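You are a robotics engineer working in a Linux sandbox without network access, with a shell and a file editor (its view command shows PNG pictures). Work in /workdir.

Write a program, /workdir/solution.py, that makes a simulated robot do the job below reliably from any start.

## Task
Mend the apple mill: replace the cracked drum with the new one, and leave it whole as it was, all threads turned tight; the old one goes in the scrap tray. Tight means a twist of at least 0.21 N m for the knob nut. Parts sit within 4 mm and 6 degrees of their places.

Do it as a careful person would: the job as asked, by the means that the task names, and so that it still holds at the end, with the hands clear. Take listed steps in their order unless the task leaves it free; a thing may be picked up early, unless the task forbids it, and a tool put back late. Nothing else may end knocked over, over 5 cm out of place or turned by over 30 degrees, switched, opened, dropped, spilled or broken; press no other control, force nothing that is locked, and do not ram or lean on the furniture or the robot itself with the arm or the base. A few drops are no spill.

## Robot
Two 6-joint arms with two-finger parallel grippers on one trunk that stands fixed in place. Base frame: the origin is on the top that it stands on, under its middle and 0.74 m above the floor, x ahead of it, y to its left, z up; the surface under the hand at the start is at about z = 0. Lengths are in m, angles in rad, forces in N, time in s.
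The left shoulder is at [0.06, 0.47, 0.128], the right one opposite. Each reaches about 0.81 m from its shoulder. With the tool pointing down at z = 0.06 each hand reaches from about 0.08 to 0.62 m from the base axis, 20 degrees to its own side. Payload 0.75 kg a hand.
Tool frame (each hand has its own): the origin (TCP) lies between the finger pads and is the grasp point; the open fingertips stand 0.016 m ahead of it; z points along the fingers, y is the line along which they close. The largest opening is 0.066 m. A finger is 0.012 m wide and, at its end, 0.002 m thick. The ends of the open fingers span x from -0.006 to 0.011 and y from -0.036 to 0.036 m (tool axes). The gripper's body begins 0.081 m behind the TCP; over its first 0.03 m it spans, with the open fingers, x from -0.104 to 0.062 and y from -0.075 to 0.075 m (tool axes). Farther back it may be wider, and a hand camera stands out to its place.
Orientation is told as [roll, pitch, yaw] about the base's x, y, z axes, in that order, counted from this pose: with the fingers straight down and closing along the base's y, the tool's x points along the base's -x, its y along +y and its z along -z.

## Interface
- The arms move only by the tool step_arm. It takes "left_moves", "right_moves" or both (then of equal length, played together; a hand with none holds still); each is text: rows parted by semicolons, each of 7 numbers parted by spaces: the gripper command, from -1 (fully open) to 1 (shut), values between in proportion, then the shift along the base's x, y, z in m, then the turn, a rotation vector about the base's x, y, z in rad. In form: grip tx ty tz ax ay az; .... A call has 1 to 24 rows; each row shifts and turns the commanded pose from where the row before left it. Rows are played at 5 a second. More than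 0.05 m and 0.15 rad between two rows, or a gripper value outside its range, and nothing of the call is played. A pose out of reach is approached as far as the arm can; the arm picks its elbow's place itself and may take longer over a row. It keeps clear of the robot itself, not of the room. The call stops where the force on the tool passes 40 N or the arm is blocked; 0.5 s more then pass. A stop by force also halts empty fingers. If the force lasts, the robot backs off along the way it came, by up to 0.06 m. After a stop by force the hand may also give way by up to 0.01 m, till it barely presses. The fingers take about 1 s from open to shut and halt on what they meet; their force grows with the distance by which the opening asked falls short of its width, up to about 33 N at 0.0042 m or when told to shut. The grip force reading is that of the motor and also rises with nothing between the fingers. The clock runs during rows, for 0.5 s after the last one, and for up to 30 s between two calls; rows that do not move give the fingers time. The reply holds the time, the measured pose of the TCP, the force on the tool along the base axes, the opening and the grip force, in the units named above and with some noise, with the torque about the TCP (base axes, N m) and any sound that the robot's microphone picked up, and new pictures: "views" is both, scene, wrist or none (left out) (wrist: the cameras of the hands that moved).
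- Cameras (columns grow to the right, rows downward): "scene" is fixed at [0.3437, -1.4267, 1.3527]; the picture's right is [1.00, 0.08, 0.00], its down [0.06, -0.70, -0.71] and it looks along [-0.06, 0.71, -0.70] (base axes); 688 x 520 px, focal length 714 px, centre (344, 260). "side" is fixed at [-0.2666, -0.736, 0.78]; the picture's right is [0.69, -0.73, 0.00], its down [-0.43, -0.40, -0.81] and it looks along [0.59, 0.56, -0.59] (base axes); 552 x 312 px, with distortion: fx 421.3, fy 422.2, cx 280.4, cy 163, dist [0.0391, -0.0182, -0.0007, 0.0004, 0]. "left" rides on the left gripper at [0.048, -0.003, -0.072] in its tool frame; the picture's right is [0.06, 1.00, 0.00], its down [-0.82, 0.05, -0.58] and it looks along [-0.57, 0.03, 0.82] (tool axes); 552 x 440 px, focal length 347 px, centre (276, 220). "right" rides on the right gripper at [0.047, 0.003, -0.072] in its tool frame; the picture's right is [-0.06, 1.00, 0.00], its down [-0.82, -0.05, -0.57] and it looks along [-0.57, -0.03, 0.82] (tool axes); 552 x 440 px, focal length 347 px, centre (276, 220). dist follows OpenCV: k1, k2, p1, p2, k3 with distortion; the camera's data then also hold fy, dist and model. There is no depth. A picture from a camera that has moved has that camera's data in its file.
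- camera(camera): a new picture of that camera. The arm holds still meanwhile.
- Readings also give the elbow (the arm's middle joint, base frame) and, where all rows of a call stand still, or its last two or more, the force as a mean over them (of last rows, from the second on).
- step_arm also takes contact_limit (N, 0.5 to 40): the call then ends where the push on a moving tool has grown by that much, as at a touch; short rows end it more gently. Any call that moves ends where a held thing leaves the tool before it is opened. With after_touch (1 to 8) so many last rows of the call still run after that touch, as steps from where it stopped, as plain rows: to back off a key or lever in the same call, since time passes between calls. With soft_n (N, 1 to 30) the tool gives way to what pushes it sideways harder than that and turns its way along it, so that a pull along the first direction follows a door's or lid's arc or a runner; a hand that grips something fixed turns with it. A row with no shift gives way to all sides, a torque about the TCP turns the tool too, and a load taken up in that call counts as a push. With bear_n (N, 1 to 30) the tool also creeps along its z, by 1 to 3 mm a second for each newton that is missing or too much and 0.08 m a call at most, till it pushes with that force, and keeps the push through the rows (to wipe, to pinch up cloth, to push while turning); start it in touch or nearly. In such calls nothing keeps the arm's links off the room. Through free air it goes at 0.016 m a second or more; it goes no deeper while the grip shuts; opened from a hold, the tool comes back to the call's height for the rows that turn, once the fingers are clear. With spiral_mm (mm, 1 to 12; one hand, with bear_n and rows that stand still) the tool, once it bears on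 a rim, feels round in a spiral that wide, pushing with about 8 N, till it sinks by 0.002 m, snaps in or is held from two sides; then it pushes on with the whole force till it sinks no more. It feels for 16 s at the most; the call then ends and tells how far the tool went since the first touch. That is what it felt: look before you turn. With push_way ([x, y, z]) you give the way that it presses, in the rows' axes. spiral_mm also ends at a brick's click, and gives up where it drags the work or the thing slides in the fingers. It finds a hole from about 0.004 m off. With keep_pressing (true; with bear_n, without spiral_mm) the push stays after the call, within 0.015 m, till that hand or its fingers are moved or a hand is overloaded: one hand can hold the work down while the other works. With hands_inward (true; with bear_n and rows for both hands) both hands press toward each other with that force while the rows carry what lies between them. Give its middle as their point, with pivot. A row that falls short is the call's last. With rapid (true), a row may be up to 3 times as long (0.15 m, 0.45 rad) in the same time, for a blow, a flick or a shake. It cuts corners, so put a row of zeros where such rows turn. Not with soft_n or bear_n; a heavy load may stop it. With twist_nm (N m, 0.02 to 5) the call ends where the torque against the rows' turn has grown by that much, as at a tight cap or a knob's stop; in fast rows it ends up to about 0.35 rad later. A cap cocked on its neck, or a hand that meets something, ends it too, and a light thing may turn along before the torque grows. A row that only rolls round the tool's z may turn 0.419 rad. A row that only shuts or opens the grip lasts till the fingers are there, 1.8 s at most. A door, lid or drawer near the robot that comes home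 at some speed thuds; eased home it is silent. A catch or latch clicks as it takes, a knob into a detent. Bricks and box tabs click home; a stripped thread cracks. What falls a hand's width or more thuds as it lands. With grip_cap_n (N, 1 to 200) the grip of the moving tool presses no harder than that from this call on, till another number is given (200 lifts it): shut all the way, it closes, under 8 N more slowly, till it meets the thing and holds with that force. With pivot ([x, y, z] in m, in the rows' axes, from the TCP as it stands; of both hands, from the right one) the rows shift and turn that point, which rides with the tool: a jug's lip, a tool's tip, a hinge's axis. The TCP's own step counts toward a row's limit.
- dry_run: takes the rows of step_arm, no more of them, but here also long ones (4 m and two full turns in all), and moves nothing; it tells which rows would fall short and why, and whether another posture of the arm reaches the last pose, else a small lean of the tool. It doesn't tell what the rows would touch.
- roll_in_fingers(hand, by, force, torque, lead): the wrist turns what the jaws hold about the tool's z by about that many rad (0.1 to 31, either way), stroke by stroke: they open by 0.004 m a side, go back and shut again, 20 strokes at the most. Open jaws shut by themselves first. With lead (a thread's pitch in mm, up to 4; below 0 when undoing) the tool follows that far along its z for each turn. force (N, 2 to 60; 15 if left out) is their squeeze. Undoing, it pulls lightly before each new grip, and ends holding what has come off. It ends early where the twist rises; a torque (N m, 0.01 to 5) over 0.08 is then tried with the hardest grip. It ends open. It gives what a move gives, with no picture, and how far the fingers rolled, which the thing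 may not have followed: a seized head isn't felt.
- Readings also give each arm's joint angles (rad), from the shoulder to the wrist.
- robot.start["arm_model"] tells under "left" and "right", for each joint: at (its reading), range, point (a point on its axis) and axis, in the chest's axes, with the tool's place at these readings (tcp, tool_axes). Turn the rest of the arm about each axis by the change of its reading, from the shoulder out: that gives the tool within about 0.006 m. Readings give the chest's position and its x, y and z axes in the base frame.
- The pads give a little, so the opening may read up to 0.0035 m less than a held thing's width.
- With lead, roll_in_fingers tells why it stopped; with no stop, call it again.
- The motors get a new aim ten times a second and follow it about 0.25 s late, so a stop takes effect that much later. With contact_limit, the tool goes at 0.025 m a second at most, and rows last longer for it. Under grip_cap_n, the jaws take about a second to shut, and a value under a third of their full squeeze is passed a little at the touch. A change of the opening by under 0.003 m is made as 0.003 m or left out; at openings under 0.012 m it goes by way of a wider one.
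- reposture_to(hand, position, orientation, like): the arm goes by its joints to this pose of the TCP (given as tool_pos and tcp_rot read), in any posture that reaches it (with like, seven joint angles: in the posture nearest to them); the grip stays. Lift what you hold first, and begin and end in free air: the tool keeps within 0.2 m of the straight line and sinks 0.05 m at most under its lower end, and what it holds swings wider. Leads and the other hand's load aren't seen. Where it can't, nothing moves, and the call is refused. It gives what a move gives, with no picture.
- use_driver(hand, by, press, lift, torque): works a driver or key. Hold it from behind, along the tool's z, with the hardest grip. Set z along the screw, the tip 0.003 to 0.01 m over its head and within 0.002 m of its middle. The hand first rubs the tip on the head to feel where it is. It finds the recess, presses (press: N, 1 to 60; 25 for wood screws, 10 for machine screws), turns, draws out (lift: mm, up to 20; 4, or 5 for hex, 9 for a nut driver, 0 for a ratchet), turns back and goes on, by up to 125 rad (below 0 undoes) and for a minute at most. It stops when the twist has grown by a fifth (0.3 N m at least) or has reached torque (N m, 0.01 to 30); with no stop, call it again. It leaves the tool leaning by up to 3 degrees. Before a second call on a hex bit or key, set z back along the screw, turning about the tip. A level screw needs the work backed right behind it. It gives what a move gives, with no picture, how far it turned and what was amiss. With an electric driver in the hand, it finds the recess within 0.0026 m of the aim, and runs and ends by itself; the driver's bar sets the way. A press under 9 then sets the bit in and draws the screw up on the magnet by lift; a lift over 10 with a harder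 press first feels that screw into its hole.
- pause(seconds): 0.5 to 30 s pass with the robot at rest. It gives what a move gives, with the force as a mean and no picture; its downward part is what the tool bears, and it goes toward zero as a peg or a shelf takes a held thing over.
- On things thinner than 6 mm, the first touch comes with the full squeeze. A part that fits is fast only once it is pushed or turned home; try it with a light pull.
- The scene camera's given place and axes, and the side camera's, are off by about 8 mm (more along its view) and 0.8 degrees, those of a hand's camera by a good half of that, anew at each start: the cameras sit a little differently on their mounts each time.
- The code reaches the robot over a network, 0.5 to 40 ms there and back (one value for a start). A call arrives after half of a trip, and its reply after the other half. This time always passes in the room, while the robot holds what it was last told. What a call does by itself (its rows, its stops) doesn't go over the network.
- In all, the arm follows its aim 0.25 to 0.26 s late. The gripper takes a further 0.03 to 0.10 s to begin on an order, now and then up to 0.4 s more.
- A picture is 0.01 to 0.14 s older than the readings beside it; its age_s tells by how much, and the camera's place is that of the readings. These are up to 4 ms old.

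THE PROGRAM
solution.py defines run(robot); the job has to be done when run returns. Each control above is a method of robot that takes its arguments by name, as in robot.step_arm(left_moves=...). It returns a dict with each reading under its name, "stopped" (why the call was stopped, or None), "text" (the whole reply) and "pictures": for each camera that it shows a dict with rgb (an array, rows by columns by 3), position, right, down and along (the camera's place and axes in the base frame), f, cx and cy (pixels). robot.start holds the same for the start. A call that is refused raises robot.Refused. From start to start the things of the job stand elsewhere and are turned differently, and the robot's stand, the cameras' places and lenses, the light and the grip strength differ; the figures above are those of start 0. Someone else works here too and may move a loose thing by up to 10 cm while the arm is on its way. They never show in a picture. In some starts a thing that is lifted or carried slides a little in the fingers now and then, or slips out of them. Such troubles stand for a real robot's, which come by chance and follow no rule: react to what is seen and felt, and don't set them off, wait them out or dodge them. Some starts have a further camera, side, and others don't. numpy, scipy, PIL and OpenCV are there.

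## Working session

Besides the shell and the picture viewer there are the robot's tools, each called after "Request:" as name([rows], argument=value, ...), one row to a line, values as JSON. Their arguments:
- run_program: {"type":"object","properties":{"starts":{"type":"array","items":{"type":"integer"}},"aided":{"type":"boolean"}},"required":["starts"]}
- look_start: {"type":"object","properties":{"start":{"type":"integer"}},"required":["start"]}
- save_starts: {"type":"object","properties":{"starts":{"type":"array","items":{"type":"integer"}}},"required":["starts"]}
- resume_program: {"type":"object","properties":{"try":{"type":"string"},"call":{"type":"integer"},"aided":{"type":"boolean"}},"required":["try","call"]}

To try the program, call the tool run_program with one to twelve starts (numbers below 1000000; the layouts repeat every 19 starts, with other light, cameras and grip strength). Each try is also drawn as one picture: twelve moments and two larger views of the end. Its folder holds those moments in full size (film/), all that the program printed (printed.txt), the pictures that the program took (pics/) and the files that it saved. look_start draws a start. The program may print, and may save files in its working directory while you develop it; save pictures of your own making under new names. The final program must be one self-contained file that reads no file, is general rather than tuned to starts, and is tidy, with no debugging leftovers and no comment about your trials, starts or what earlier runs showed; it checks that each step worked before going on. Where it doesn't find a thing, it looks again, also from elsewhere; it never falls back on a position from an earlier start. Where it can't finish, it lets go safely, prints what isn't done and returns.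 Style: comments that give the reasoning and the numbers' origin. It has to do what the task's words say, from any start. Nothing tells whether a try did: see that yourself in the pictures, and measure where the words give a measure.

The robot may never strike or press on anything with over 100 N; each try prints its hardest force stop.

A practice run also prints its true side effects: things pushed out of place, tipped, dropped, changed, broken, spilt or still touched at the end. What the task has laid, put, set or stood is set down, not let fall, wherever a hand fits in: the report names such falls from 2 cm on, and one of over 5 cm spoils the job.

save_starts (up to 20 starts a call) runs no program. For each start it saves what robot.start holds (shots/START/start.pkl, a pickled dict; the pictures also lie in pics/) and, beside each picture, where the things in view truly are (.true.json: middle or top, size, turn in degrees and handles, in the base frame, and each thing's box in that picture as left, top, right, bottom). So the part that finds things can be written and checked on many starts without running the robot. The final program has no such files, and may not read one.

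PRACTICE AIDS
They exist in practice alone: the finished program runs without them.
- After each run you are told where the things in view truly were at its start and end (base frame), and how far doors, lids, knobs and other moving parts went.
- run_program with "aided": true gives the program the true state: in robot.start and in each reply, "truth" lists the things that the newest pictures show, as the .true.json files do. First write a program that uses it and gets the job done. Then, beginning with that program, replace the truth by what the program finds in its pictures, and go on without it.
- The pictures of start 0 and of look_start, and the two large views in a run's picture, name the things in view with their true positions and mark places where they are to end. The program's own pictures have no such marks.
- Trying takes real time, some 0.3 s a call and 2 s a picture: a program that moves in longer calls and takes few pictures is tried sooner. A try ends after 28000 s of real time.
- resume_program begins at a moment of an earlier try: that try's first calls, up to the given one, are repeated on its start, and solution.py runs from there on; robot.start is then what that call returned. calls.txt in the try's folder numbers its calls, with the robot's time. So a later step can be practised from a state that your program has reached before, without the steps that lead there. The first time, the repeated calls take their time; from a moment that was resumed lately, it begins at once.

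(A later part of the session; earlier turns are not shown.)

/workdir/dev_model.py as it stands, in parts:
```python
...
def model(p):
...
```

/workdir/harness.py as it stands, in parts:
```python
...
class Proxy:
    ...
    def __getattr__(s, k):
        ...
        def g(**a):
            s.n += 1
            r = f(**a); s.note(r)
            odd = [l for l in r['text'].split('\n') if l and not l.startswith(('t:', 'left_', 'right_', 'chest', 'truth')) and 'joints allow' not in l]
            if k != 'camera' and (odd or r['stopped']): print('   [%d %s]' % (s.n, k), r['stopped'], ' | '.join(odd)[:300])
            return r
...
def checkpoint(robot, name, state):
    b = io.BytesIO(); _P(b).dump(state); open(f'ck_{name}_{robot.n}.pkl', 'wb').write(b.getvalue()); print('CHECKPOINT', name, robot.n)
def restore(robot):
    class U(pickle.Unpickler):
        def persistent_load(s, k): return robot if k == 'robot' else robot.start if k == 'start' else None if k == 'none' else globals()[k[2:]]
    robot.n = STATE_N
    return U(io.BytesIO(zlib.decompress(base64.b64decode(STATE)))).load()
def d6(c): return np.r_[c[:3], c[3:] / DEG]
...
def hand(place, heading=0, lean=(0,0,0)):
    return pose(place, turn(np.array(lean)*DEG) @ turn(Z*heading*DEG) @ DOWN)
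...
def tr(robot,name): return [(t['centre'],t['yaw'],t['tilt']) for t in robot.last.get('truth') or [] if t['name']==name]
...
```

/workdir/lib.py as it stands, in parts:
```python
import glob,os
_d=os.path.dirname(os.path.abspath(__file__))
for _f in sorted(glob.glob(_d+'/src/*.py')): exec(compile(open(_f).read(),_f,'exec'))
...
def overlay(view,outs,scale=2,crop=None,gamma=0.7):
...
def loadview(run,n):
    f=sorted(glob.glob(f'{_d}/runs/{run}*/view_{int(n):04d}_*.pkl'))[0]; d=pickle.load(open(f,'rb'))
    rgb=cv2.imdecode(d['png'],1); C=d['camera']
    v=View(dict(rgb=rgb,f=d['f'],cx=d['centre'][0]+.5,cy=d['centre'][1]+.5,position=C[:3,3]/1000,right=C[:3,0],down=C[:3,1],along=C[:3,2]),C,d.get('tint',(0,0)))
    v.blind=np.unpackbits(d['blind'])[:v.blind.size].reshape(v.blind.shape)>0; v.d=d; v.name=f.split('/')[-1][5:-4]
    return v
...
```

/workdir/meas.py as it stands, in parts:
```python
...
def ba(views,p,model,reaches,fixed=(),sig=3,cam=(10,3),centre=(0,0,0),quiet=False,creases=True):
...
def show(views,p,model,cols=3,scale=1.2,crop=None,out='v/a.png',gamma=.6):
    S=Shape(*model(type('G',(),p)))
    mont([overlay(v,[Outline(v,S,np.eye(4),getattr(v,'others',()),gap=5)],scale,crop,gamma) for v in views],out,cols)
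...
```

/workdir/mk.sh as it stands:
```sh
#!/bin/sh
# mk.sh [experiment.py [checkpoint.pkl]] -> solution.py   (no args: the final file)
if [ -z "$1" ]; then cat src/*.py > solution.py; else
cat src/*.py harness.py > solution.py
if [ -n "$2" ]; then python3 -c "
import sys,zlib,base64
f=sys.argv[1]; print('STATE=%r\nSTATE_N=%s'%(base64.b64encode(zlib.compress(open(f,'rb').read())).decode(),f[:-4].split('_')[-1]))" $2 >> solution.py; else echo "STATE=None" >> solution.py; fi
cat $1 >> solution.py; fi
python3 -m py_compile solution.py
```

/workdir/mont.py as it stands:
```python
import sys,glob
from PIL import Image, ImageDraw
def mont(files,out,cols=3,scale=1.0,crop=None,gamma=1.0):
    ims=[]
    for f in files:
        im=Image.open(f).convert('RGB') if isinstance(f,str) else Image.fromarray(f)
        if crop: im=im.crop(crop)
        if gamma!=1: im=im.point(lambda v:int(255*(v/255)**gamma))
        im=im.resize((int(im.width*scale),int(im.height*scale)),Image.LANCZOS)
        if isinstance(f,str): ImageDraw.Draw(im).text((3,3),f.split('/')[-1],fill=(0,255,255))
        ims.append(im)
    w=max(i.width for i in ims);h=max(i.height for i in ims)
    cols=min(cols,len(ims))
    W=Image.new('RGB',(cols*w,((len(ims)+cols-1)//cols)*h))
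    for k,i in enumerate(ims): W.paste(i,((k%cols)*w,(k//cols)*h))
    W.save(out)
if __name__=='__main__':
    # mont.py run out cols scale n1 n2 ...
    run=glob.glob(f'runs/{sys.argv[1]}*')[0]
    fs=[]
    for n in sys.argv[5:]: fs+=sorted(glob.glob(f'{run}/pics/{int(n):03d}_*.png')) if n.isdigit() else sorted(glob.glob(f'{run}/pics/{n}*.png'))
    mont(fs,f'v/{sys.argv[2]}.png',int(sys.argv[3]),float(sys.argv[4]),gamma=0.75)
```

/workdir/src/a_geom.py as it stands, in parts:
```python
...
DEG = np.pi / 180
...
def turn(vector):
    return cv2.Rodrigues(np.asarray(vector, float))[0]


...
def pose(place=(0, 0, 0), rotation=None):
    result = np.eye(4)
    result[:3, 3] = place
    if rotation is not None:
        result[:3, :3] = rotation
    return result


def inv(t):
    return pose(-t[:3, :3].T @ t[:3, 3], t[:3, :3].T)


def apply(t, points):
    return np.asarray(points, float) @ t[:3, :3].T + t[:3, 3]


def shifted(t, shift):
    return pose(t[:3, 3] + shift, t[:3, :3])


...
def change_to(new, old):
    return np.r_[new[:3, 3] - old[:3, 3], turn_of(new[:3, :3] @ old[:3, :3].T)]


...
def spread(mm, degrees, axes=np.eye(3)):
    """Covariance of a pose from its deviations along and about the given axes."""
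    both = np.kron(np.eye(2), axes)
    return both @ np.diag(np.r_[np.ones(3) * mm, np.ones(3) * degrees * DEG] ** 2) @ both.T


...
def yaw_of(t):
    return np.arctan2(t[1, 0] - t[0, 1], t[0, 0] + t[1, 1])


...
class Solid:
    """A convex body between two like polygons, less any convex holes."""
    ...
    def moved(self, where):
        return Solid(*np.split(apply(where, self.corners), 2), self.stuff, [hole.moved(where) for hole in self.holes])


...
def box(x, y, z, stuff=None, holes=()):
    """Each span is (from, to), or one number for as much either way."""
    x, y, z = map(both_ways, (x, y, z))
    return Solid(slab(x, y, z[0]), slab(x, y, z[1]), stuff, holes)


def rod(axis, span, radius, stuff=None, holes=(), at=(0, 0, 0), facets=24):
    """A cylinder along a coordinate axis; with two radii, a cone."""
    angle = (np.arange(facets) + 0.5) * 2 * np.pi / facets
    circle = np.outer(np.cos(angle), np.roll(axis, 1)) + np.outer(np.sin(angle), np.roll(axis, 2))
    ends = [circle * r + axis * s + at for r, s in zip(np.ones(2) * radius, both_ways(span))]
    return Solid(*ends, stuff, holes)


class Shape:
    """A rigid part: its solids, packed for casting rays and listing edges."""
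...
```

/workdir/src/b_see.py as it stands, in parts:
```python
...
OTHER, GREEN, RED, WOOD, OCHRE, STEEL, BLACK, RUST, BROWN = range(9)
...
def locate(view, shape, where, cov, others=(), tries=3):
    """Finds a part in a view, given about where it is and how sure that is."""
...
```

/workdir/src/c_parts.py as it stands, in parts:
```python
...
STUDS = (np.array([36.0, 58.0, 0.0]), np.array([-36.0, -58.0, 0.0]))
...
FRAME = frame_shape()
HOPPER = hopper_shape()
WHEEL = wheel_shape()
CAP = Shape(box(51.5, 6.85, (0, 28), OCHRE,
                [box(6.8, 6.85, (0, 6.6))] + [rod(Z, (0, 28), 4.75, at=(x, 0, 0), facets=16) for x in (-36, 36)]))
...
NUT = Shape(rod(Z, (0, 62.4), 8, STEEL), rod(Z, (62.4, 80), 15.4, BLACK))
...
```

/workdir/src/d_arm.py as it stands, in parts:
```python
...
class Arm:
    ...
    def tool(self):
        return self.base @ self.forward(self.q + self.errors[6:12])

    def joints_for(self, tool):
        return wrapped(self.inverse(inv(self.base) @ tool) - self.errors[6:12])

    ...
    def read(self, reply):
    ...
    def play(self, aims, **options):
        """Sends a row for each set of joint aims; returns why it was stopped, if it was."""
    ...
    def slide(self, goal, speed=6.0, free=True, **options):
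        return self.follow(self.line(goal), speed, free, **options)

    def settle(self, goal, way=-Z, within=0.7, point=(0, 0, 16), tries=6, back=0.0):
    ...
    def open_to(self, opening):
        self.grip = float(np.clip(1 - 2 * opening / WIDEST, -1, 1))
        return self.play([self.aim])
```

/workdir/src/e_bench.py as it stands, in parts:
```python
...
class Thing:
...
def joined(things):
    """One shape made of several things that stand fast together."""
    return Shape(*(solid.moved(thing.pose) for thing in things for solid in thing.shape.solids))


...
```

View /workdir/v/a.png

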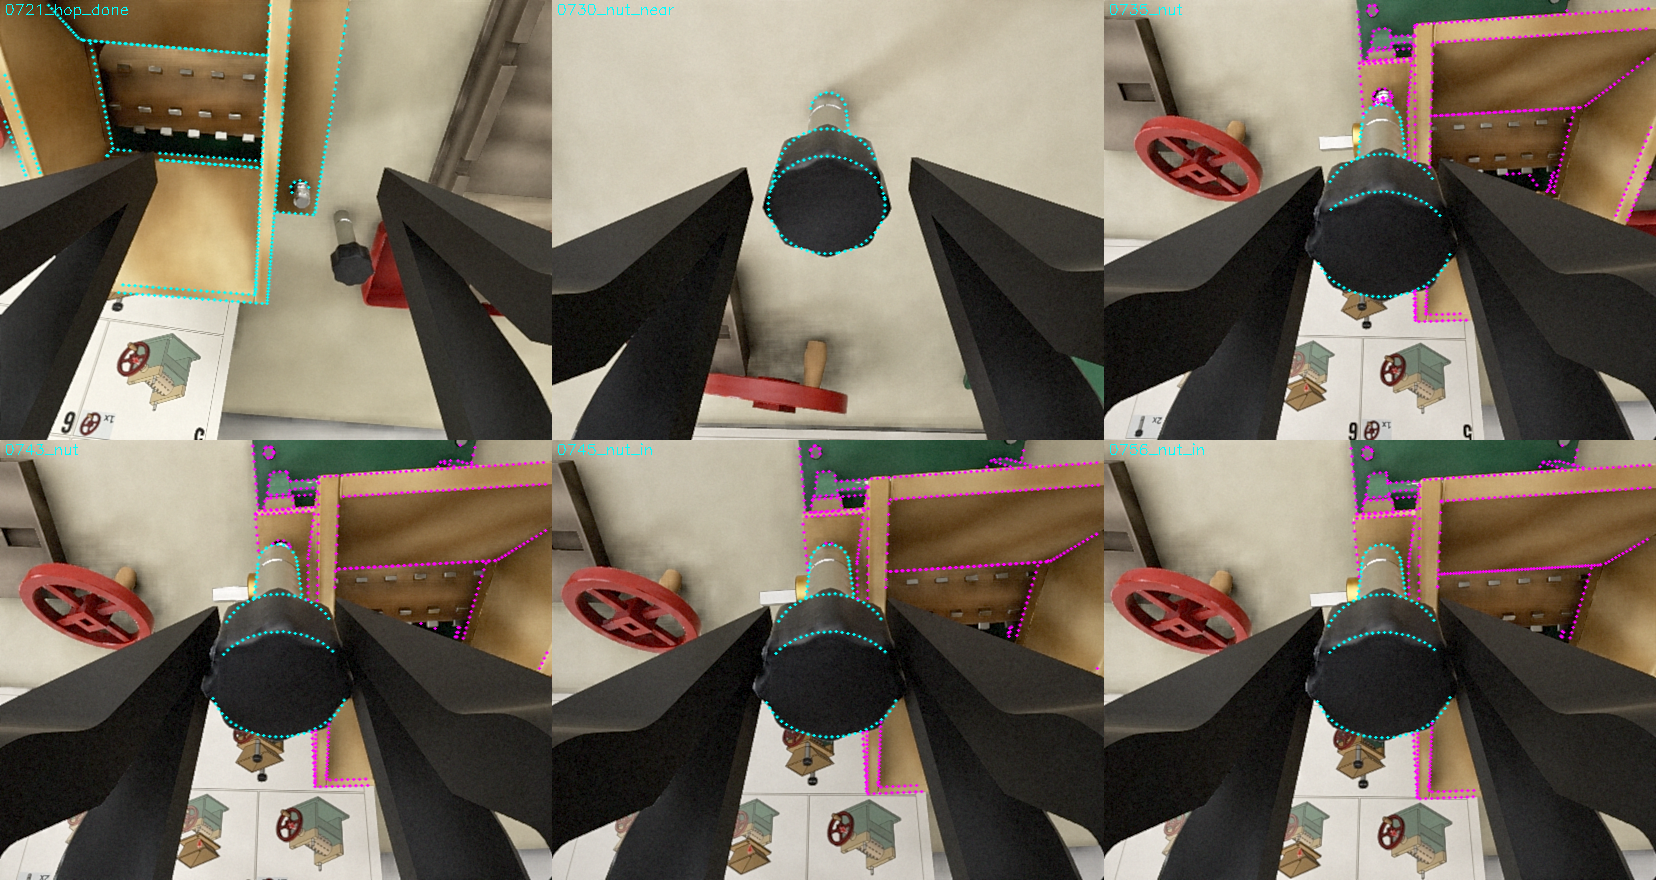

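```bash
cd /workdir
cat > exp11.py <<'EOF'
def run(robot):
    robot=Proxy(robot); b=restore(robot); L,R=b.arms; a=R; th=b.nuts[1]; seat=pose(STUDS[1]+Z*126)
    th.pose=inv(a.tool)@shifted(th.where,(-1.2,-.4,0)); seat[:3,:3]=turn(Z*yaw_of(th.where))
    g=shifted(seat,Z*17)@inv(th.pose); q6=2.7*a.side*-1*-1
    def rolled(g,q6):
        q=a.joints_for(g); return g@pose((0,0,0),turn(-a.side*Z*(q6-q[5])))
    a.slide(g,3); a.settle(g,-Z,.3,apply(th.pose,(0,0,0)),back=4); print(a.trace)
    for d in (9,5):
        a.slide(shifted(seat,Z*d)@inv(th.pose),2,free=False); print(d,d6(change_to(th.where,seat)),a.force,tr(robot,'knob nut')[1])
    start=2.7*a.side; g0=hand(STUDS[1]+Z*197,0)
    for i in range(12):
        q6=a.q[5]; d=np.zeros(6); d[5]=-start-q6; n=int(abs(d[5])/.39)+1; z0=a.tool[2,3]
        gq=a.joints_for(a.tool); dq=a.joints_for(shifted(a.tool,-Z*1.25*abs(d[5])/2/np.pi))-gq; d[:5]=dq[:5]; log=[]; stop=False
        if i<5: a.play([a.aim+d*(j+1)/n for j in range(n)]); log.append('%.2f'%a.torque[2])
        else:
            for j in range(n):
                a.play([a.aim+d/n]); log.append('%.2f/%.0f'%(a.torque[2],(a.aim[5]-a.q[5])*1000))
                if abs(a.torque[2])>.5: stop=True; break
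        print(i,'z %.1f -> %.1f'%(z0,a.tool[2,3]),'w',a.opening,' '.join(log),a.force,tr(robot,'knob nut')[1])
        if stop: break
        a.open_to(42); g=hand(STUDS[1]+Z*a.tool[2,3],0); back=start-a.q[5]
        a.play([a.aim+np.r_[0,0,0,0,0,back*(j+1)/14] for j in range(14)]); a.settle(rolled(g,start),within=1.2,tries=3,back=3)
        if i==4: checkpoint(robot,'nut5',b)
        a.open_to(0)
    a.open_to(50); a.slide(shifted(a.tool,Z*30),6); print(tr(robot,'knob nut'))
EOF
./mk.sh exp11.py runs/029_start8/ck_nutheld_735.pkl
```

```text
(no output)
```

Request:
resume_program(try="029_start8", call=735, aided=true)

```text
start 8: the program ran to its end; ended at 1540 s after 70 calls; force stops 0; side effects: none; picture: runs/030_start8/film.png
truly, at the start (base frame, m): new drum middle [0.064, 0.144, 0.024], turned -124.0 degrees; spacer ring middle [0.255, -0.133, 0.089], turned 90.0 degrees; handwheel middle [0.255, -0.164, 0.09], turned 90.0 degrees; bearing cap middle [0.255, -0.002, 0.104], turned -90.0 degrees; bearing cap middle [0.255, -0.118, 0.104], turned -90.0 degrees; wooden hopper middle [0.255, -0.06, 0.146], turned -90.0 degrees; knob nut middle [0.291, -0.002, 0.166], turned -90.0 degrees; knob nut middle [0.219, -0.118, 0.166], turned -90.0 degrees; cracked drum middle [0.255, -0.077, 0.09], turned -90.0 degrees; scrap tray inside top [0.43, 0.2, 0.004], turned -90.0 degrees; drum stand middle [0.27, 0.19, 0.018], turned -90.0 degrees; leaflet middle [0.495, -0.257, 0.133], turned -95.0 degrees; scrap tray middle [0.43, 0.2, 0.013], turned -90.0 degrees; slotted block middle [0.23, -0.322, 0.009], turned -90.0 degrees
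truly, at the end (base frame, m): new drum middle [0.255, -0.075, 0.09], turned -90.0 degrees; spacer ring middle [0.255, -0.132, 0.089], turned 0.0 degrees; handwheel middle [0.287, -0.276, 0.016], turned 108.0 degrees; bearing cap middle [0.255, -0.002, 0.104], turned -90.0 degrees; bearing cap middle [0.255, -0.118, 0.104], turned -90.0 degrees; wooden hopper middle [0.256, -0.059, 0.146], turned -90.0 degrees; knob nut middle [0.385, 0.05, 0.04], turned 134.0 degrees; knob nut middle [0.219, -0.118, 0.167], turned -32.0 degrees; cracked drum middle [0.428, 0.2, 0.027], turned -90.0 degrees; scrap tray inside top [0.43, 0.2, 0.004], turned -90.0 degrees; slotted block middle [0.231, -0.332, 0.009], turned -95.0 degrees; drum stand middle [0.27, 0.19, 0.018], turned -90.0 degrees; leaflet middle [0.495, -0.257, 0.133], turned -95.0 degrees; scrap tray middle [0.43, 0.2, 0.013], turned -90.0 degrees
['1.6/-0.7/0.2', '0.3/0.2/0.2', '0.4/0.5/0.3', '0.9/0.6/0.6', '0.8/0.5/0.3', '0.5/1.1/0.4', '1.3/-0.0/0.3']
9 [ 0.1 -0.5 10.9  0.1  0.  -0.1] [3.5 7.5 2.7] ([0.218, -0.119, 0.179], -4.0, 1)
5 [ 0.5  0.6  4.9  0.3 -0.1 -0.3] [2.2 2.4 5.4] ([0.219, -0.118, 0.174], -4.0, 0)
0 z 201.5 -> 201.2 w 31.5 0.04 [0.1 0.3 2.8] ([0.219, -0.118, 0.173], -91.0, 0)
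1 z 199.9 -> 198.4 w 30.8 0.06 [ 2.4  2.7 11.4] ([0.219, -0.118, 0.172], -39.0, 0)
2 z 199.4 -> 197.4 w 30.200000000000003 0.04 [4.3 8.6 2.7] ([0.219, -0.118, 0.171], 14.0, 0)
3 z 195.7 -> 194.2 w 28.400000000000002 0.09 [1.5 2.1 8.8] ([0.219, -0.118, 0.17], 65.0, 0)
4 z 194.0 -> 192.7 w 27.400000000000002 0.04 [4.6 9.6 2.7] ([0.219, -0.118, 0.169], 115.0, 0)
CHECKPOINT nut5 768
5 z 190.5 -> 189.1 w 27.7 0.06/4 0.00/9 0.03/5 0.09/15 0.08/10 0.04/15 0.08/13 0.03/15 0.01/10 0.02/15 0.01/14 -0.01/12 0.03/14 0.06/9 [0.7 0.9 7.7] ([0.219, -0.118, 0.168], 165.0, 0)
   [785 step_arm] stopped in row 8 (right hand): the arm was blocked (hand on something outside); the commanded pose is now the measured one stops so far: 1 | stopped in row 8 (right hand): the arm was blocked (hand on something outside); the commanded pose is now the measured one
   [786 step_arm] None stops so far: 1
   [787 step_arm] None stops so far: 1
   [788 step_arm] None stops so far: 1
   [789 step_arm] None stops so far: 1
   [790 step_arm] None stops so far: 1
   [791 step_arm] None stops so far: 1
   [792 step_arm] None stops so far: 1
   [793 step_arm] None stops so far: 1
   [794 step_arm] None stops so far: 1
   [795 step_arm] None stops so far: 1
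   [796 step_arm] None stops so far: 1
   [797 step_arm] None stops so far: 1
   [798 step_arm] None stops so far: 1
   [799 step_arm] None stops so far: 1
   [800 step_arm] None stops so far: 1
   [801 step_arm] None stops so far: 1
   [802 step_arm] None stops so far: 1
   [803 step_arm] None stops so far: 1
6 z 189.4 -> 189.0 w 28.6 0.18/40 0.56/73 [2.9 4.7 7.6] ([0.219, -0.118, 0.167], -32.0, 0)
   [804 step_arm] None stops so far: 1
   [805 step_arm] None stops so far: 1
[([0.385, 0.05, 0.04], 134.0, 0), ([0.219, -0.118, 0.167], -32.0, 0)]
```

```bash
cd /workdir; sed -i "s/'truth')) and 'joints allow' not in l/'truth', 'stops so far')) and 'joints allow' not in l/" harness.py
cat > exp12.py <<'EOF'
def run(robot):
    robot=Proxy(robot); b=restore(robot); L,R=b.arms; a=R
    def rolled(g,q6):
        q=a.joints_for(g); return g@pose((0,0,0),turn(-a.side*Z*(q6-q[5])))
    start=2.7*a.side; z=200.
    for i in range(5,10):
        g=hand(STUDS[1]+Z*z,0); a.settle(rolled(g,start),within=1.2,tries=3,back=3); a.open_to(0)
        q6=a.q[5]; d=np.zeros(6); d[5]=-start-q6; z0=a.tool[2,3]
        gq=a.joints_for(a.tool); dq=a.joints_for(shifted(a.tool,-Z*1.25*abs(d[5])/2/np.pi))-gq; d[:5]=dq[:5]; log=[]; stop=False; done=0
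        while done<1:
            s=(.39 if abs(a.torque[2])<.15 and not stop else .06)/abs(d[5]); done+=s
            st=a.play([a.aim+d*s]); log.append('%.2f:%.2f/%.0f'%(a.q[5],a.torque[2],(a.aim[5]-a.q[5])*1000))
            if abs(a.torque[2])>.15: stop=True
            if abs(a.torque[2])>1.5 or st: break
        print(i,'z %.1f -> %.1f'%(z0,a.tool[2,3]),'w',a.opening,' '.join(log),a.force,tr(robot,'knob nut')[1]); z-=1.07
        if stop: break
        a.open_to(42); back=start-a.q[5]
        a.play([a.aim+np.r_[0,0,0,0,0,back*(j+1)/14] for j in range(14)])
    a.open_to(50); a.slide(shifted(a.tool,Z*30),6); print(tr(robot,'knob nut'))
EOF
./mk.sh exp12.py runs/030_start8/ck_nut5_768.pkl
```

```text
(no output)
```

Request:
resume_program(try="030_start8", call=768, aided=true)

```text
start 8: the program ran to its end; ended at 1516 s after 76 calls; force stops 1, the hardest at 52 N; side effects: none; picture: runs/031_start8/film.png
truly, at the start (base frame, m): new drum middle [0.064, 0.144, 0.024], turned -124.0 degrees; spacer ring middle [0.255, -0.133, 0.089], turned 90.0 degrees; handwheel middle [0.255, -0.164, 0.09], turned 90.0 degrees; bearing cap middle [0.255, -0.002, 0.104], turned -90.0 degrees; bearing cap middle [0.255, -0.118, 0.104], turned -90.0 degrees; wooden hopper middle [0.255, -0.06, 0.146], turned -90.0 degrees; knob nut middle [0.291, -0.002, 0.166], turned -90.0 degrees; knob nut middle [0.219, -0.118, 0.166], turned -90.0 degrees; cracked drum middle [0.255, -0.077, 0.09], turned -90.0 degrees; scrap tray inside top [0.43, 0.2, 0.004], turned -90.0 degrees; drum stand middle [0.27, 0.19, 0.018], turned -90.0 degrees; leaflet middle [0.495, -0.257, 0.133], turned -95.0 degrees; scrap tray middle [0.43, 0.2, 0.013], turned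 -90.0 degrees; slotted block middle [0.23, -0.322, 0.009], turned -90.0 degrees
truly, at the end (base frame, m): new drum middle [0.255, -0.074, 0.09], turned -90.0 degrees; spacer ring middle [0.255, -0.132, 0.089], turned 0.0 degrees; handwheel middle [0.287, -0.276, 0.016], turned 108.0 degrees; bearing cap middle [0.255, -0.001, 0.104], turned -90.0 degrees; bearing cap middle [0.255, -0.118, 0.104], turned -90.0 degrees; wooden hopper middle [0.255, -0.061, 0.146], turned -90.0 degrees; knob nut middle [0.385, 0.05, 0.04], turned 134.0 degrees; knob nut middle [0.219, -0.118, 0.166], turned -23.0 degrees; cracked drum middle [0.428, 0.2, 0.027], turned -90.0 degrees; scrap tray inside top [0.43, 0.2, 0.004], turned -90.0 degrees; drum stand middle [0.27, 0.19, 0.018], turned -90.0 degrees; slotted block middle [0.231, -0.332, 0.009], turned -95.0 degrees; leaflet middle [0.495, -0.257, 0.133], turned -95.0 degrees; scrap tray middle [0.43, 0.2, 0.013], turned -90.0 degrees
5 z 200.8 -> 199.8 w 29.5 -2.32:0.09/7 -1.93:0.12/8 -1.54:0.08/5 -1.15:0.08/7 -0.77:0.04/12 -0.38:0.02/13 0.01:0.03/13 0.41:0.01/11 0.79:0.08/13 1.18:0.09/16 1.58:0.03/11 1.96:0.04/13 2.36:0.00/10 2.75:0.00/10 [ 2.2  4.7 -0.4] ([0.219, -0.118, 0.168], 159.0, 0)
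6 z 198.5 -> 197.1 w 29.7 -2.32:0.05/3 -1.93:0.00/3 -1.54:0.05/3 -1.15:0.07/2 -0.76:0.04/4 -0.38:0.04/12 0.01:0.07/10 0.39:0.05/16 0.79:0.06/12 1.18:0.10/15 1.58:-0.02/6 1.97:0.06/3 2.35:0.09/11 2.75:0.05/5 [ 0.5 -0.1  7.4] ([0.219, -0.118, 0.167], -156.0, 0)
   [842 step_arm] stopped in row 1 (right hand): the force on the tool passed its limit at 52 N (the readings are from after the stop); the commanded pose is now the measured one stopped in row 1 (right hand): the force on the tool passed its limit at 52 N (the readings are from after the stop); the commanded pose is now the measured one
7 z 198.1 -> 198.3 w 19.400000000000002 -2.33:0.11/7 -1.94:0.04/6 -1.55:0.07/7 -1.16:0.05/8 -0.78:0.06/14 -0.38:0.03/9 0.00:0.03/17 0.40:0.07/14 0.78:0.10/20 1.11:0.73/82 1.15:0.83/95 1.22:0.77/88 1.29:0.73/84 1.36:0.69/72 1.43:0.63/63 1.51:0.37/36 1.52:0.84/91 1.63:0.34/34 1.69:0.33/36 1.74:0.50/50 1.79:0.56/55 1.85:0.57/61 1.89:0.75/79 1.92:0.99/109 2.05:0.37/39 2.10:0.43/50 2.16:0.41/49 2.22:0.39/48 2.26:0.65/66 2.31:0.66/74 2.36:0.89/85 2.42:0.94/91 2.47:0.97/94 2.53:0.94/95 2.54:0.00/0 [-1.6 -0.7 -0.3] ([0.219, -0.118, 0.166], -23.0, 0)
[([0.385, 0.05, 0.04], 134.0, 0), ([0.219, -0.118, 0.166], -23.0, 0)]
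```

```bash
cd /workdir
cat meas.py; cat m5.py | head -40; python3 - <<'EOF'
exec(open('/workdir/lib.py').read().replace("os.path.dirname(os.path.abspath(__file__))","'/workdir'"))
from mont import mont
ims=[]
for run,n,crop in (('029',730,(196,70,356,270)),('029',735,(196,70,356,270)),('027',655,(170,60,330,260)),('028',684,(100,60,260,260))):
    v=loadview(run,n); ims.append(overlay(v,[],2.6,crop,0.55))
mont(ims,'v/a.png',4)
EOF
```

```text
# parametric bundle adjustment: model(g) -> list of solids (world); views get cameras adjusted
from lib import *
from mont import mont
def ba(views,p,model,reaches,fixed=(),sig=3,cam=(10,3),centre=(0,0,0),quiet=False,creases=True):
    keys=[k for k in p if k not in fixed]; p0=dict(p); I=np.eye(4); C=pose(centre)
    mk=lambda p:Shape(*[s.moved(inv(C)) for s in model(type('G',(),p))],creases=creases)
    acc=np.zeros((len(views),6))
    for reach in reaches:
        S=mk(p); dE=[(mk({**p,k:p[k]+.01}).edges-S.edges)/.01 for k in keys]
        n=len(keys); N=n+6*len(views); data=[]
        for i,v in enumerate(views):
            o=Outline(v,S,C,getattr(v,'others',()),gap=3); px,J=o.motion(v,C); Jn=np.einsum('ni,nij->nj',o.normals,J)
            if not len(px): continue
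            off,w=edges_across(v,o,reach)
            A=np.zeros((len(px),N)); A[:,n+6*i:n+6*i+6]=Jn
            for j,d in enumerate(dE): A[:,j]=(Jn[:,:3]*(d[o.edge,0]*(1-o.part[:,None])+d[o.edge,1]*o.part[:,None])).sum(1)
            data.append((A,off,w))
        A,off,w=(np.vstack(a) for a in zip(*data)); x=np.zeros(N)
        pr=np.r_[np.full(n,1/sig**2),np.tile([1/cam[0]**2]*3+[1/(cam[1]*DEG)**2]*3,len(views))]; mu=np.r_[[p0[k]-p[k] for k in keys],-acc.ravel()]
        for s in np.geomspace(reach/2,0.6,12):
            r=off-(A@x)[:,None]; g=w*np.exp(-.5*(r/s)**2); W=g.sum(1)/(g.sum(1)+0.1); tgt=(g*off).sum(1)/(g.sum(1)+1e-9)
            H=(A.T*W)@A/s**2/4+np.diag(pr); x=np.linalg.solve(H,(A.T*W)@tgt/s**2/4+pr*mu)
        p={**p,**{k:p[k]+x[j] for j,k in enumerate(keys)}}; acc+=x[n:].reshape(-1,6)
        for i,v in enumerate(views): v.camera=C@inv(nudged(C,x[n+6*i:n+6*i+6]))@v.camera
    print('inl',W.mean().round(2),'rms',np.sqrt((W*(tgt-A@x)**2).sum()/W.sum()).round(2))
    sd=np.sqrt(np.diag(np.linalg.inv(H)))
    if not quiet: print(' '.join(f'{k}={p[k]:.2f}'+('?' if sd[j]>0.3 else '') for j,k in enumerate(keys)))
    ba.acc=acc
    return p
def show(views,p,model,cols=3,scale=1.2,crop=None,out='v/a.png',gamma=.6):
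    S=Shape(*model(type('G',(),p)))
    mont([overlay(v,[Outline(v,S,np.eye(4),getattr(v,'others',()),gap=5)],scale,crop,gamma) for v in views],out,cols)
def oldview(k,run='002_start8'):
    v=View(loadpic(f'runs/{run}/pics/'+k)); h=k[4:]; s=1 if h=='left' else -1
    mount=pose((47.6,-2.9*s,-71.7),np.array([[.06*s,-.8166,-.574],[.9982,.049*s,.0347*s],[0,-.5751,.8181]]))
    v.camera=mount; m=finger_shadow(v,np.eye(4),66); v.blind=cv2.dilate(m.astype(np.uint8),np.ones((25,25)))>0; v.camera=v.told
    return v
from meas import *
def hop(g):
    inside = Solid(slab((-g.i0, g.i0), (-g.iy, g.iy), g.t), slab((-g.i1, g.i1), (-g.iy, g.iy), g.h))
    return [box(g.px, g.py, (0, g.t), WOOD, [box(g.i0, g.iy, (0, g.t))]+[rod(Z,(0,g.t),g.r,at=s) for s in STUDS]),
                 Solid(slab((-g.o0, g.o0), (-g.oy, g.oy), g.t), slab((-g.o1, g.o1), (-g.oy, g.oy), g.h), WOOD, [inside])]
p=dict(px=52,py=68,t=8,h=56,i0=26,i1=66,iy=40,o0=32,o1=72,oy=45.7,r=4.7)
S=Shape(*hop(type('G',(),p)))
V=[]
for run,n,w in (('014',108,(0,0,118)),('014',195,(0,0,118)),('015',201,(0,0,118)),('015',208,(0,0,118)),('015',218,(0,0,150)),('015',229,(1,407,0)),('015',232,(1,407,0)),('014',32,(0,0,118)),('014',112,(0,0,118)),('019',428,(1,407,0))):
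    v=loadview(run,n); P=pose(w)
    s=locate(v,S,P,spread(4 if n!=218 else 10,1.5)); print(n,round(s.share,2),d6(change_to(s.pose,P)))
    v.camera=inv(s.pose)@v.camera; V.append(v)
p=ba(V,p,hop,[7,5,3,3],sig=2)
show(V,p,hop,5,.69)
```

View /workdir/v/a.png

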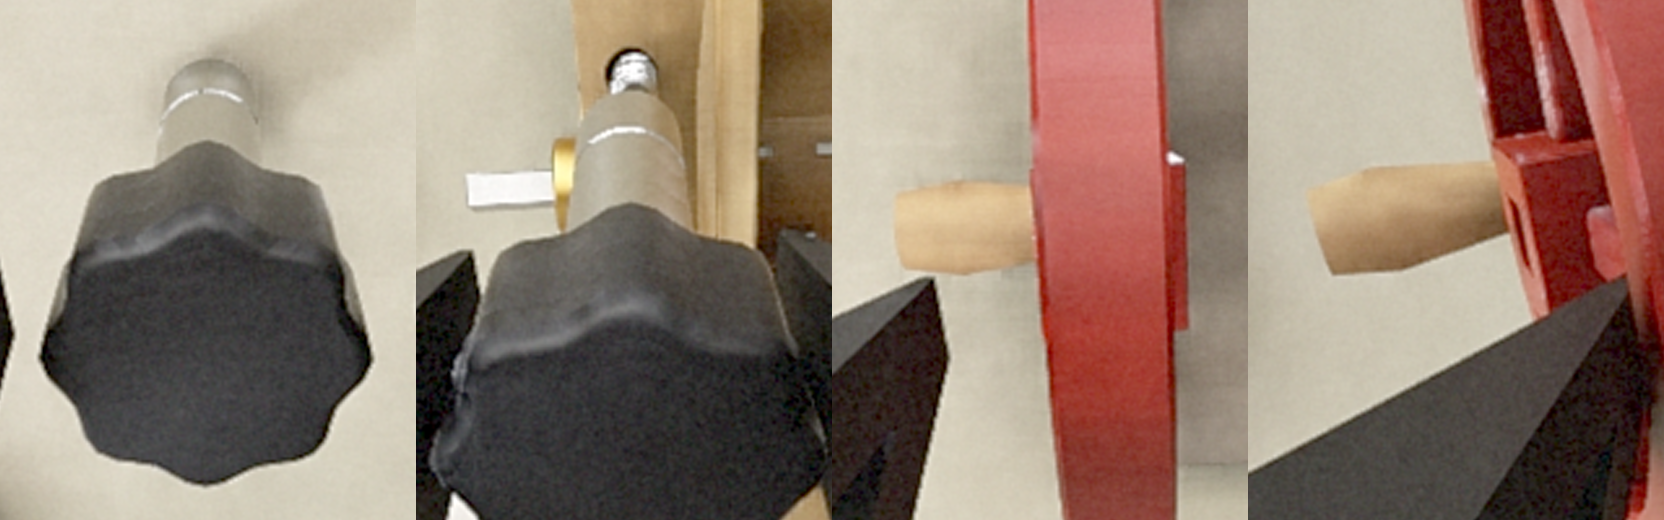

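```bash
cd /workdir; ls runs/014*/ | grep view | tr '\n' ' '; ls runs/013*/ | grep view | tr '\n' ' '; cat > m7.py <<'EOF'
from meas import *
def nut(g,at,roll):
    a=np.array([(k*90+d)*DEG for k in range(4) for d in (-22.5,0,22.5)]); r=np.tile([g.r,g.R,g.r],4)
    out=[rod(Z,(g.b,g.z0),g.s,STEEL)]
    for k in (0,1):
        ring=np.c_[r*np.cos(a+k*np.pi/4),r*np.sin(a+k*np.pi/4),0*a]
        out.append(Solid(ring+Z*g.z0,ring+Z*g.z1,BLACK))
    return [s.moved(pose(at,turn(Z*roll*DEG))) for s in out]
b_=[Thing('',FRAME,np.eye(4)),Thing('',HOPPER,pose(118*Z))]+[Thing('',CAP,pose((0,s[1],90))) for s in STUDS]
M=joined(b_)
V=[]
for run,ns in (('014',[32]),('013',[int(f.split('view_')[1][:4]) for f in sorted(glob.glob('runs/013*/view_*'))])):
    for n in ns:
        v=loadview(run,n); oth=[(NUT,pose(s+126*Z)) for s in STUDS]+[(WHEEL,pose((0,-91.2,90)))]
        s=locate(v,M,np.eye(4),spread(2,.5),oth); v.camera=inv(s.pose)@v.camera; v.others=[(M,np.eye(4))]
        if s.share>.6: V.append(v)
model=lambda g:nut(g,STUDS[0]+126*Z,g.a0)+nut(g,STUDS[1]+126*Z,g.a1)
p=dict(r=14.7,R=16.5,b=0,z0=62.4,z1=80,s=8,a0=0,a1=0)
p=ba(V,p,model,[5,4,3,3],sig=2,cam=(.05,.01)); print(len(V))
show(V[:10],p,model,5,.69)
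EOF
python3 m7.py
```

```text
view_0032_hover.pkl view_0090_free.pkl view_0095_nutinhand.pkl view_0102_nutdown.pkl view_0104_nutdown.pkl view_0108_stud.pkl view_0112_hover.pkl view_0177_free.pkl view_0180_nutinhand.pkl view_0189_nutdown.pkl view_0191_nutdown.pkl view_0195_stud.pkl view_0032_hover.pkl view_0091_free.pkl view_0096_nutinhand.pkl inl 0.46 rms 0.5
r=14.40 R=16.46 b=1.01? z0=60.19 z1=79.49 s=8.16 a0=0.00? a1=0.76
4
```

View /workdir/v/a.png

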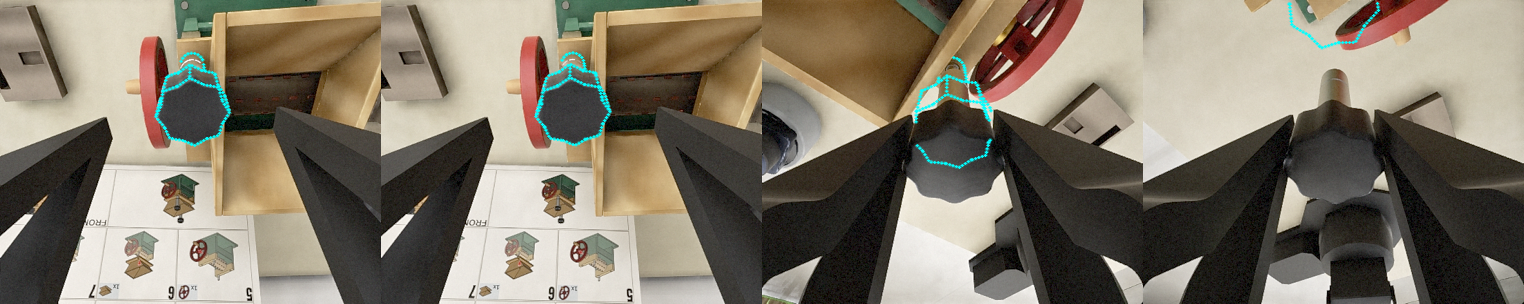

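```bash
cd /workdir; ls runs/0{07,08,09,10,11,12}*/ | grep view | tr '\n' ' '; python3 - <<'EOF'
s=open('/workdir/m7.py').read()
s=s.replace("""(('014',[32]),('013',[int(f.split('view_')[1][:4]) for f in sorted(glob.glob('runs/013*/view_*'))]))""","""[('014',[32])]+[(r,[int(f.split('view_')[1][:4]) for f in sorted(glob.glob(f'runs/{r}*/view_*_cal.pkl'))]) for r in ('006','007','008','009','010')]""").replace("show(V[:10]","show(V[:15:2]").replace("5,.69","4,.75")
open('/workdir/m7.py','w').write(s)
EOF
python3 m7.py
```

```text
view_0005_cal.pkl view_0007_cal.pkl view_0009_cal.pkl view_0011_cal.pkl view_0013_cal.pkl view_0015_cal.pkl view_0017_cal.pkl view_0021_cal.pkl view_0023_cal.pkl view_0025_cal.pkl view_0027_cal.pkl view_0029_cal.pkl view_0031_cal.pkl view_0033_cal.pkl view_0035_hover.pkl view_0057_at.pkl view_0036_hover.pkl view_0106_free.pkl view_0108_up.pkl view_0032_hover.pkl view_0090_free.pkl view_0095_nutinhand.pkl Traceback (most recent call last):
  File "/workdir/m7.py", line 14, in <module>
    v=loadview(run,n); oth=[(NUT,pose(s+126*Z)) for s in STUDS]+[(WHEEL,pose((0,-91.2,90)))]
  File "/workdir/lib.py", line 21, in loadview
    rgb=cv2.imdecode(d['png'],1); C=d['camera']
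                     ~^^^^^^^
KeyError: 'png'
```

```bash
cd /workdir; cat > m8.py <<'EOF'
exec(open('m7.py').read().split('V=[]')[0])
p=dict(r=14.4,R=16.46,b=0.8,z0=60.2,z1=79.5,s=8.1)
S=lambda p:Shape(*nut(type('G',(),p),(0,0,0),0))
V=[]
for run,n,w in (('029',727,(-152,-170,0)),('029',730,(-152,-170,0)),('029',735,None),('029',756,None),('029',783,None),('014',32,STUDS[1]+126*Z),('014',112,STUDS[0]+126*Z)):
    v=loadview(run,n); P=pose(w) if w is not None else v.d['held']
    s=max((locate(v,S(p),pose(P[:3,3],turn(Z*a*DEG)),spread(2,(.5,.5,6))) for a in (0,15,30)),key=lambda s:s.share); print(n,round(s.share,2),d6(change_to(s.pose,pose(P[:3,3]))),P[:3,3])
    v.camera=inv(s.pose)@v.camera; V.append(v)
m=lambda g:nut(g,(0,0,0),0)
p=ba(V,p,m,[4,3,3],sig=1,cam=(.5,.2),fixed=('R',),centre=(0,0,70)); print(ba.acc)
show(V,p,m,4,2,(180,60,380,310))
EOF
python3 m8.py
```

```text
727 0.73 [-0.29  1.28  0.35 -0.   -0.08 -2.53] [-152. -170.    0.]
730 0.64 [ 0.03  1.43 -0.69  0.2  -0.02 -3.76] [-152. -170.    0.]
735 0.64 [-0.7   0.07  1.6  -0.08  0.89 41.25] [-34.58 -58.31 157.3 ]
756 0.6 [-0.62  0.02  1.12  0.36  0.26 40.4 ] [-35.54 -57.41 134.93]
783 0.59 [-0.88 -0.03  1.7   0.12  0.32 -4.01] [-35.94 -60.92 143.17]
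32 0.57 [-0.25  0.01  0.86 -0.03 -0.05  1.16] [-36. -58. 126.]
112 0.62 [ 0.09  0.13  0.67  0.1  -0.25  0.44] [ 36.  58. 126.]
inl 0.67 rms 0.56
r=14.34 b=1.33? z0=59.95 z1=79.56 s=8.02
[[-0.05  0.02  0.08 -0.    0.   -0.  ]
 [-0.05  0.01  0.04  0.    0.   -0.  ]
 [-0.04 -0.01 -0.    0.    0.    0.  ]
 [ 0.    0.02 -0.03  0.    0.    0.  ]
 [ 0.01 -0.02 -0.05  0.    0.    0.  ]
 [-0.    0.02 -0.05  0.    0.   -0.  ]
 [-0.09  0.03  0.09  0.    0.   -0.  ]]
```

View /workdir/v/a.png

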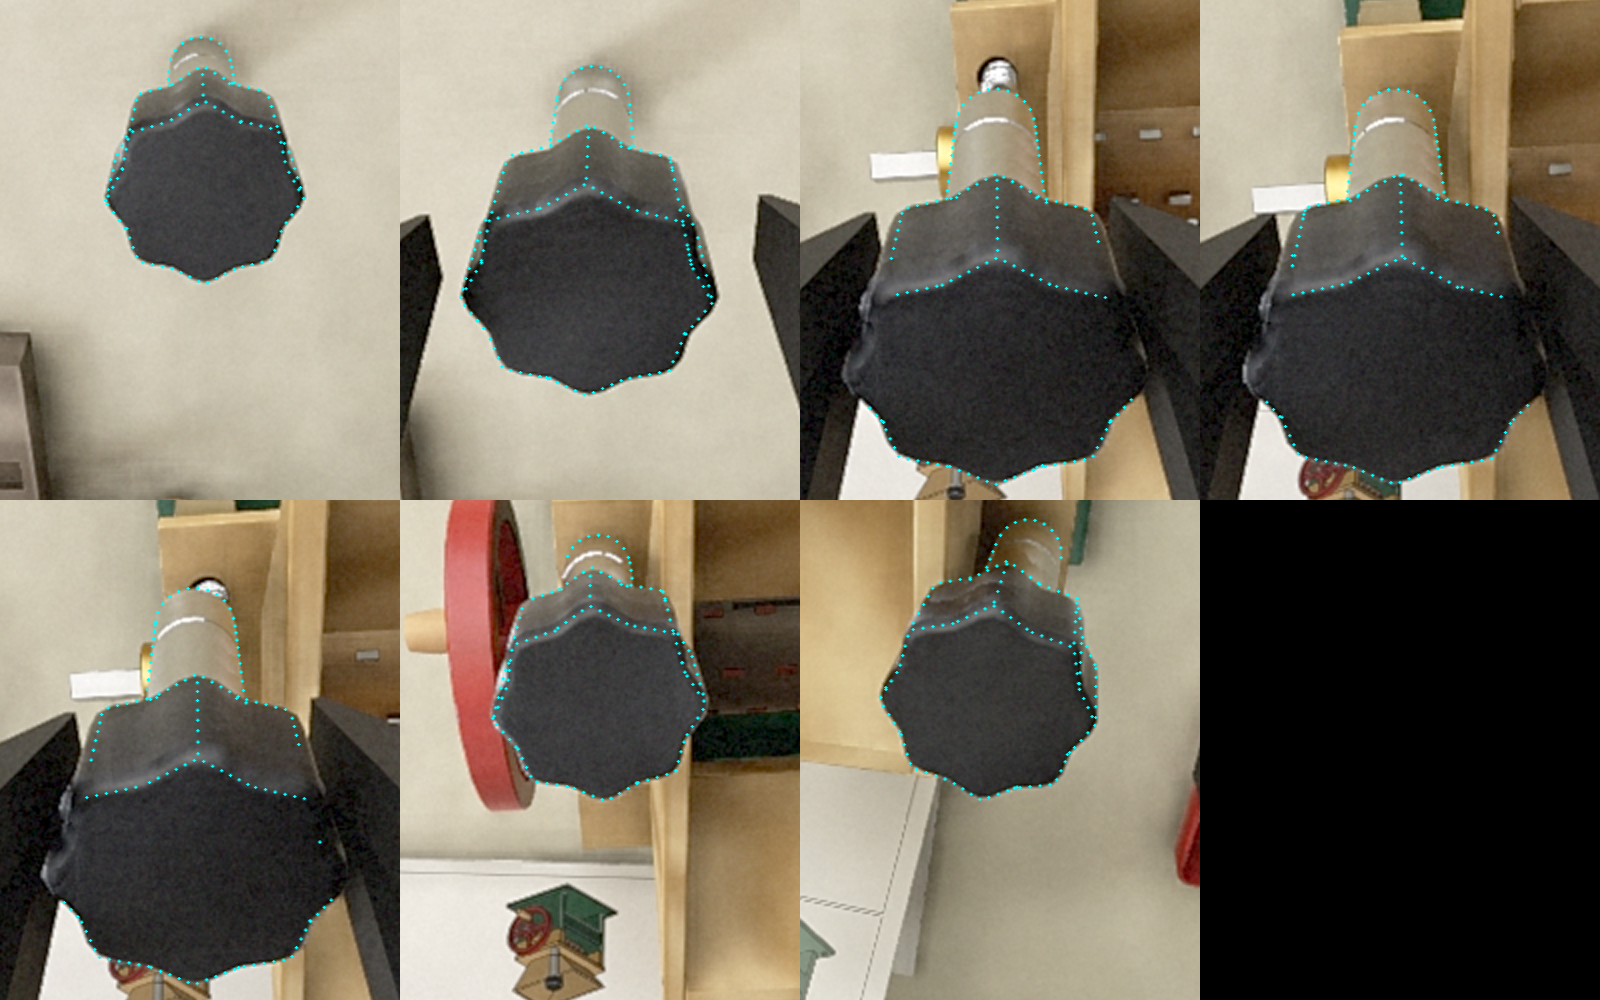

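```bash
cd /workdir; cat > m9.py <<'EOF'
from meas import *
def wheel(g):
    spoke = box((g.h, 41), g.sy, g.sw, RED)
    return [rod(Y, g.t, g.R, RED, [rod(Y, g.t, g.r, facets=32)], facets=32),
                 box(g.h, (-g.hy0,g.hy1), g.h, RED, [box(4.45, (-g.hy0,g.hy1), 4.45)]),
                 *(spoke.moved(pose(rotation=turn(Y * k * np.pi / 2))) for k in range(4)),
                 rod(Y, (-g.l1, -g.t), (g.r1, g.r0), WOOD, at=(0, 0, -g.e), facets=16),
                 rod(Y, (-g.l2, -g.l1), (g.r2, g.r1), WOOD, at=(0, 0, -g.e), facets=16)]
p=dict(t=5.6,R=49.9,r=40,h=10.9,hy0=9.8,hy1=9.8,sy=2.6,sw=3.9,l1=31,l2=40,r0=5.5,r1=7.8,r2=6.5,e=45)
S=Shape(*wheel(type('G',(),p)))
V=[]
L=[('027',648,pose((-25.7,-296,55.5),turn(X*4*DEG))),('027',653,pose((-26,-296,56),turn(X*4*DEG))),('027',655,pose((-26,-296,56),turn(X*4*DEG))),('027',674,None),('027',712,None),('014',32,pose((0,-91.2,90)))]
L+=[('017',int(f.split('view_')[1][:4]),pose((-25,-290,54.7))) for f in sorted(glob.glob('runs/017*/view_*wheel_face*'))]
L+=[('028',684,pose((0,-112,92),turn(X*-19*DEG)))]
for run,n,P in L:
    v=loadview(run,n); P=P if P is not None else v.d['held']
    s=locate(v,S,P,spread(1,1) if n not in (684,) and run!='017' else spread(4,4)); print(n,round(s.share,2),d6(change_to(s.pose,P)))
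    v.camera=inv(s.pose)@v.camera; V.append(v)
p=ba(V,p,wheel,[6,4,3,3],sig=2,cam=(2,1),fixed=('R',)); print(d6(ba.acc.T).T if 0 else ba.acc[:,:3])
show(V,p,wheel,5,1.1,(110,0,400,440))
EOF
python3 m9.py
```

```text
648 0.73 [-0.04 -0.24 -0.03  0.34  0.04  0.18]
653 0.82 [-0.79 -0.12  0.31  0.44  0.78  0.26]
655 0.71 [-0.37 -0.18  0.56 -0.56 -1.13 -0.29]
674 0.78 [-1.7   0.    0.9  -0.15 -0.74 -0.44]
712 0.78 [ 0.53 -0.09 -0.32 -0.09  0.35 -0.06]
32 0.48 [ 0.08 -0.12 -0.66 -0.02 -0.22 -0.05]
292 0.73 [-0.27 -1.21 -0.64  0.55 -0.36  0.25]
297 0.69 [-0.92 -1.1  -0.45 -0.66 -0.25 -0.04]
684 0.61 [-1.23  0.2  -1.61  1.17  5.76  0.28]
inl 0.71 rms 0.44
t=5.77 r=40.52 h=10.86 hy0=9.75 hy1=9.91 sy=2.50 sw=3.75 l1=30.17 l2=39.10 r0=6.27 r1=8.65 r2=6.82 e=40.94?
[[ 0.02 -0.55 -0.37]
 [ 0.34 -0.12 -1.35]
 [-0.82  0.03  1.09]
 [ 0.38  0.04 -0.79]
 [-0.62  0.03  1.27]
 [ 0.45 -0.23 -1.15]
 [ 0.01 -0.41 -0.4 ]
 [ 0.02  0.1  -0.18]
 [ 1.   -0.03 -1.49]]
```

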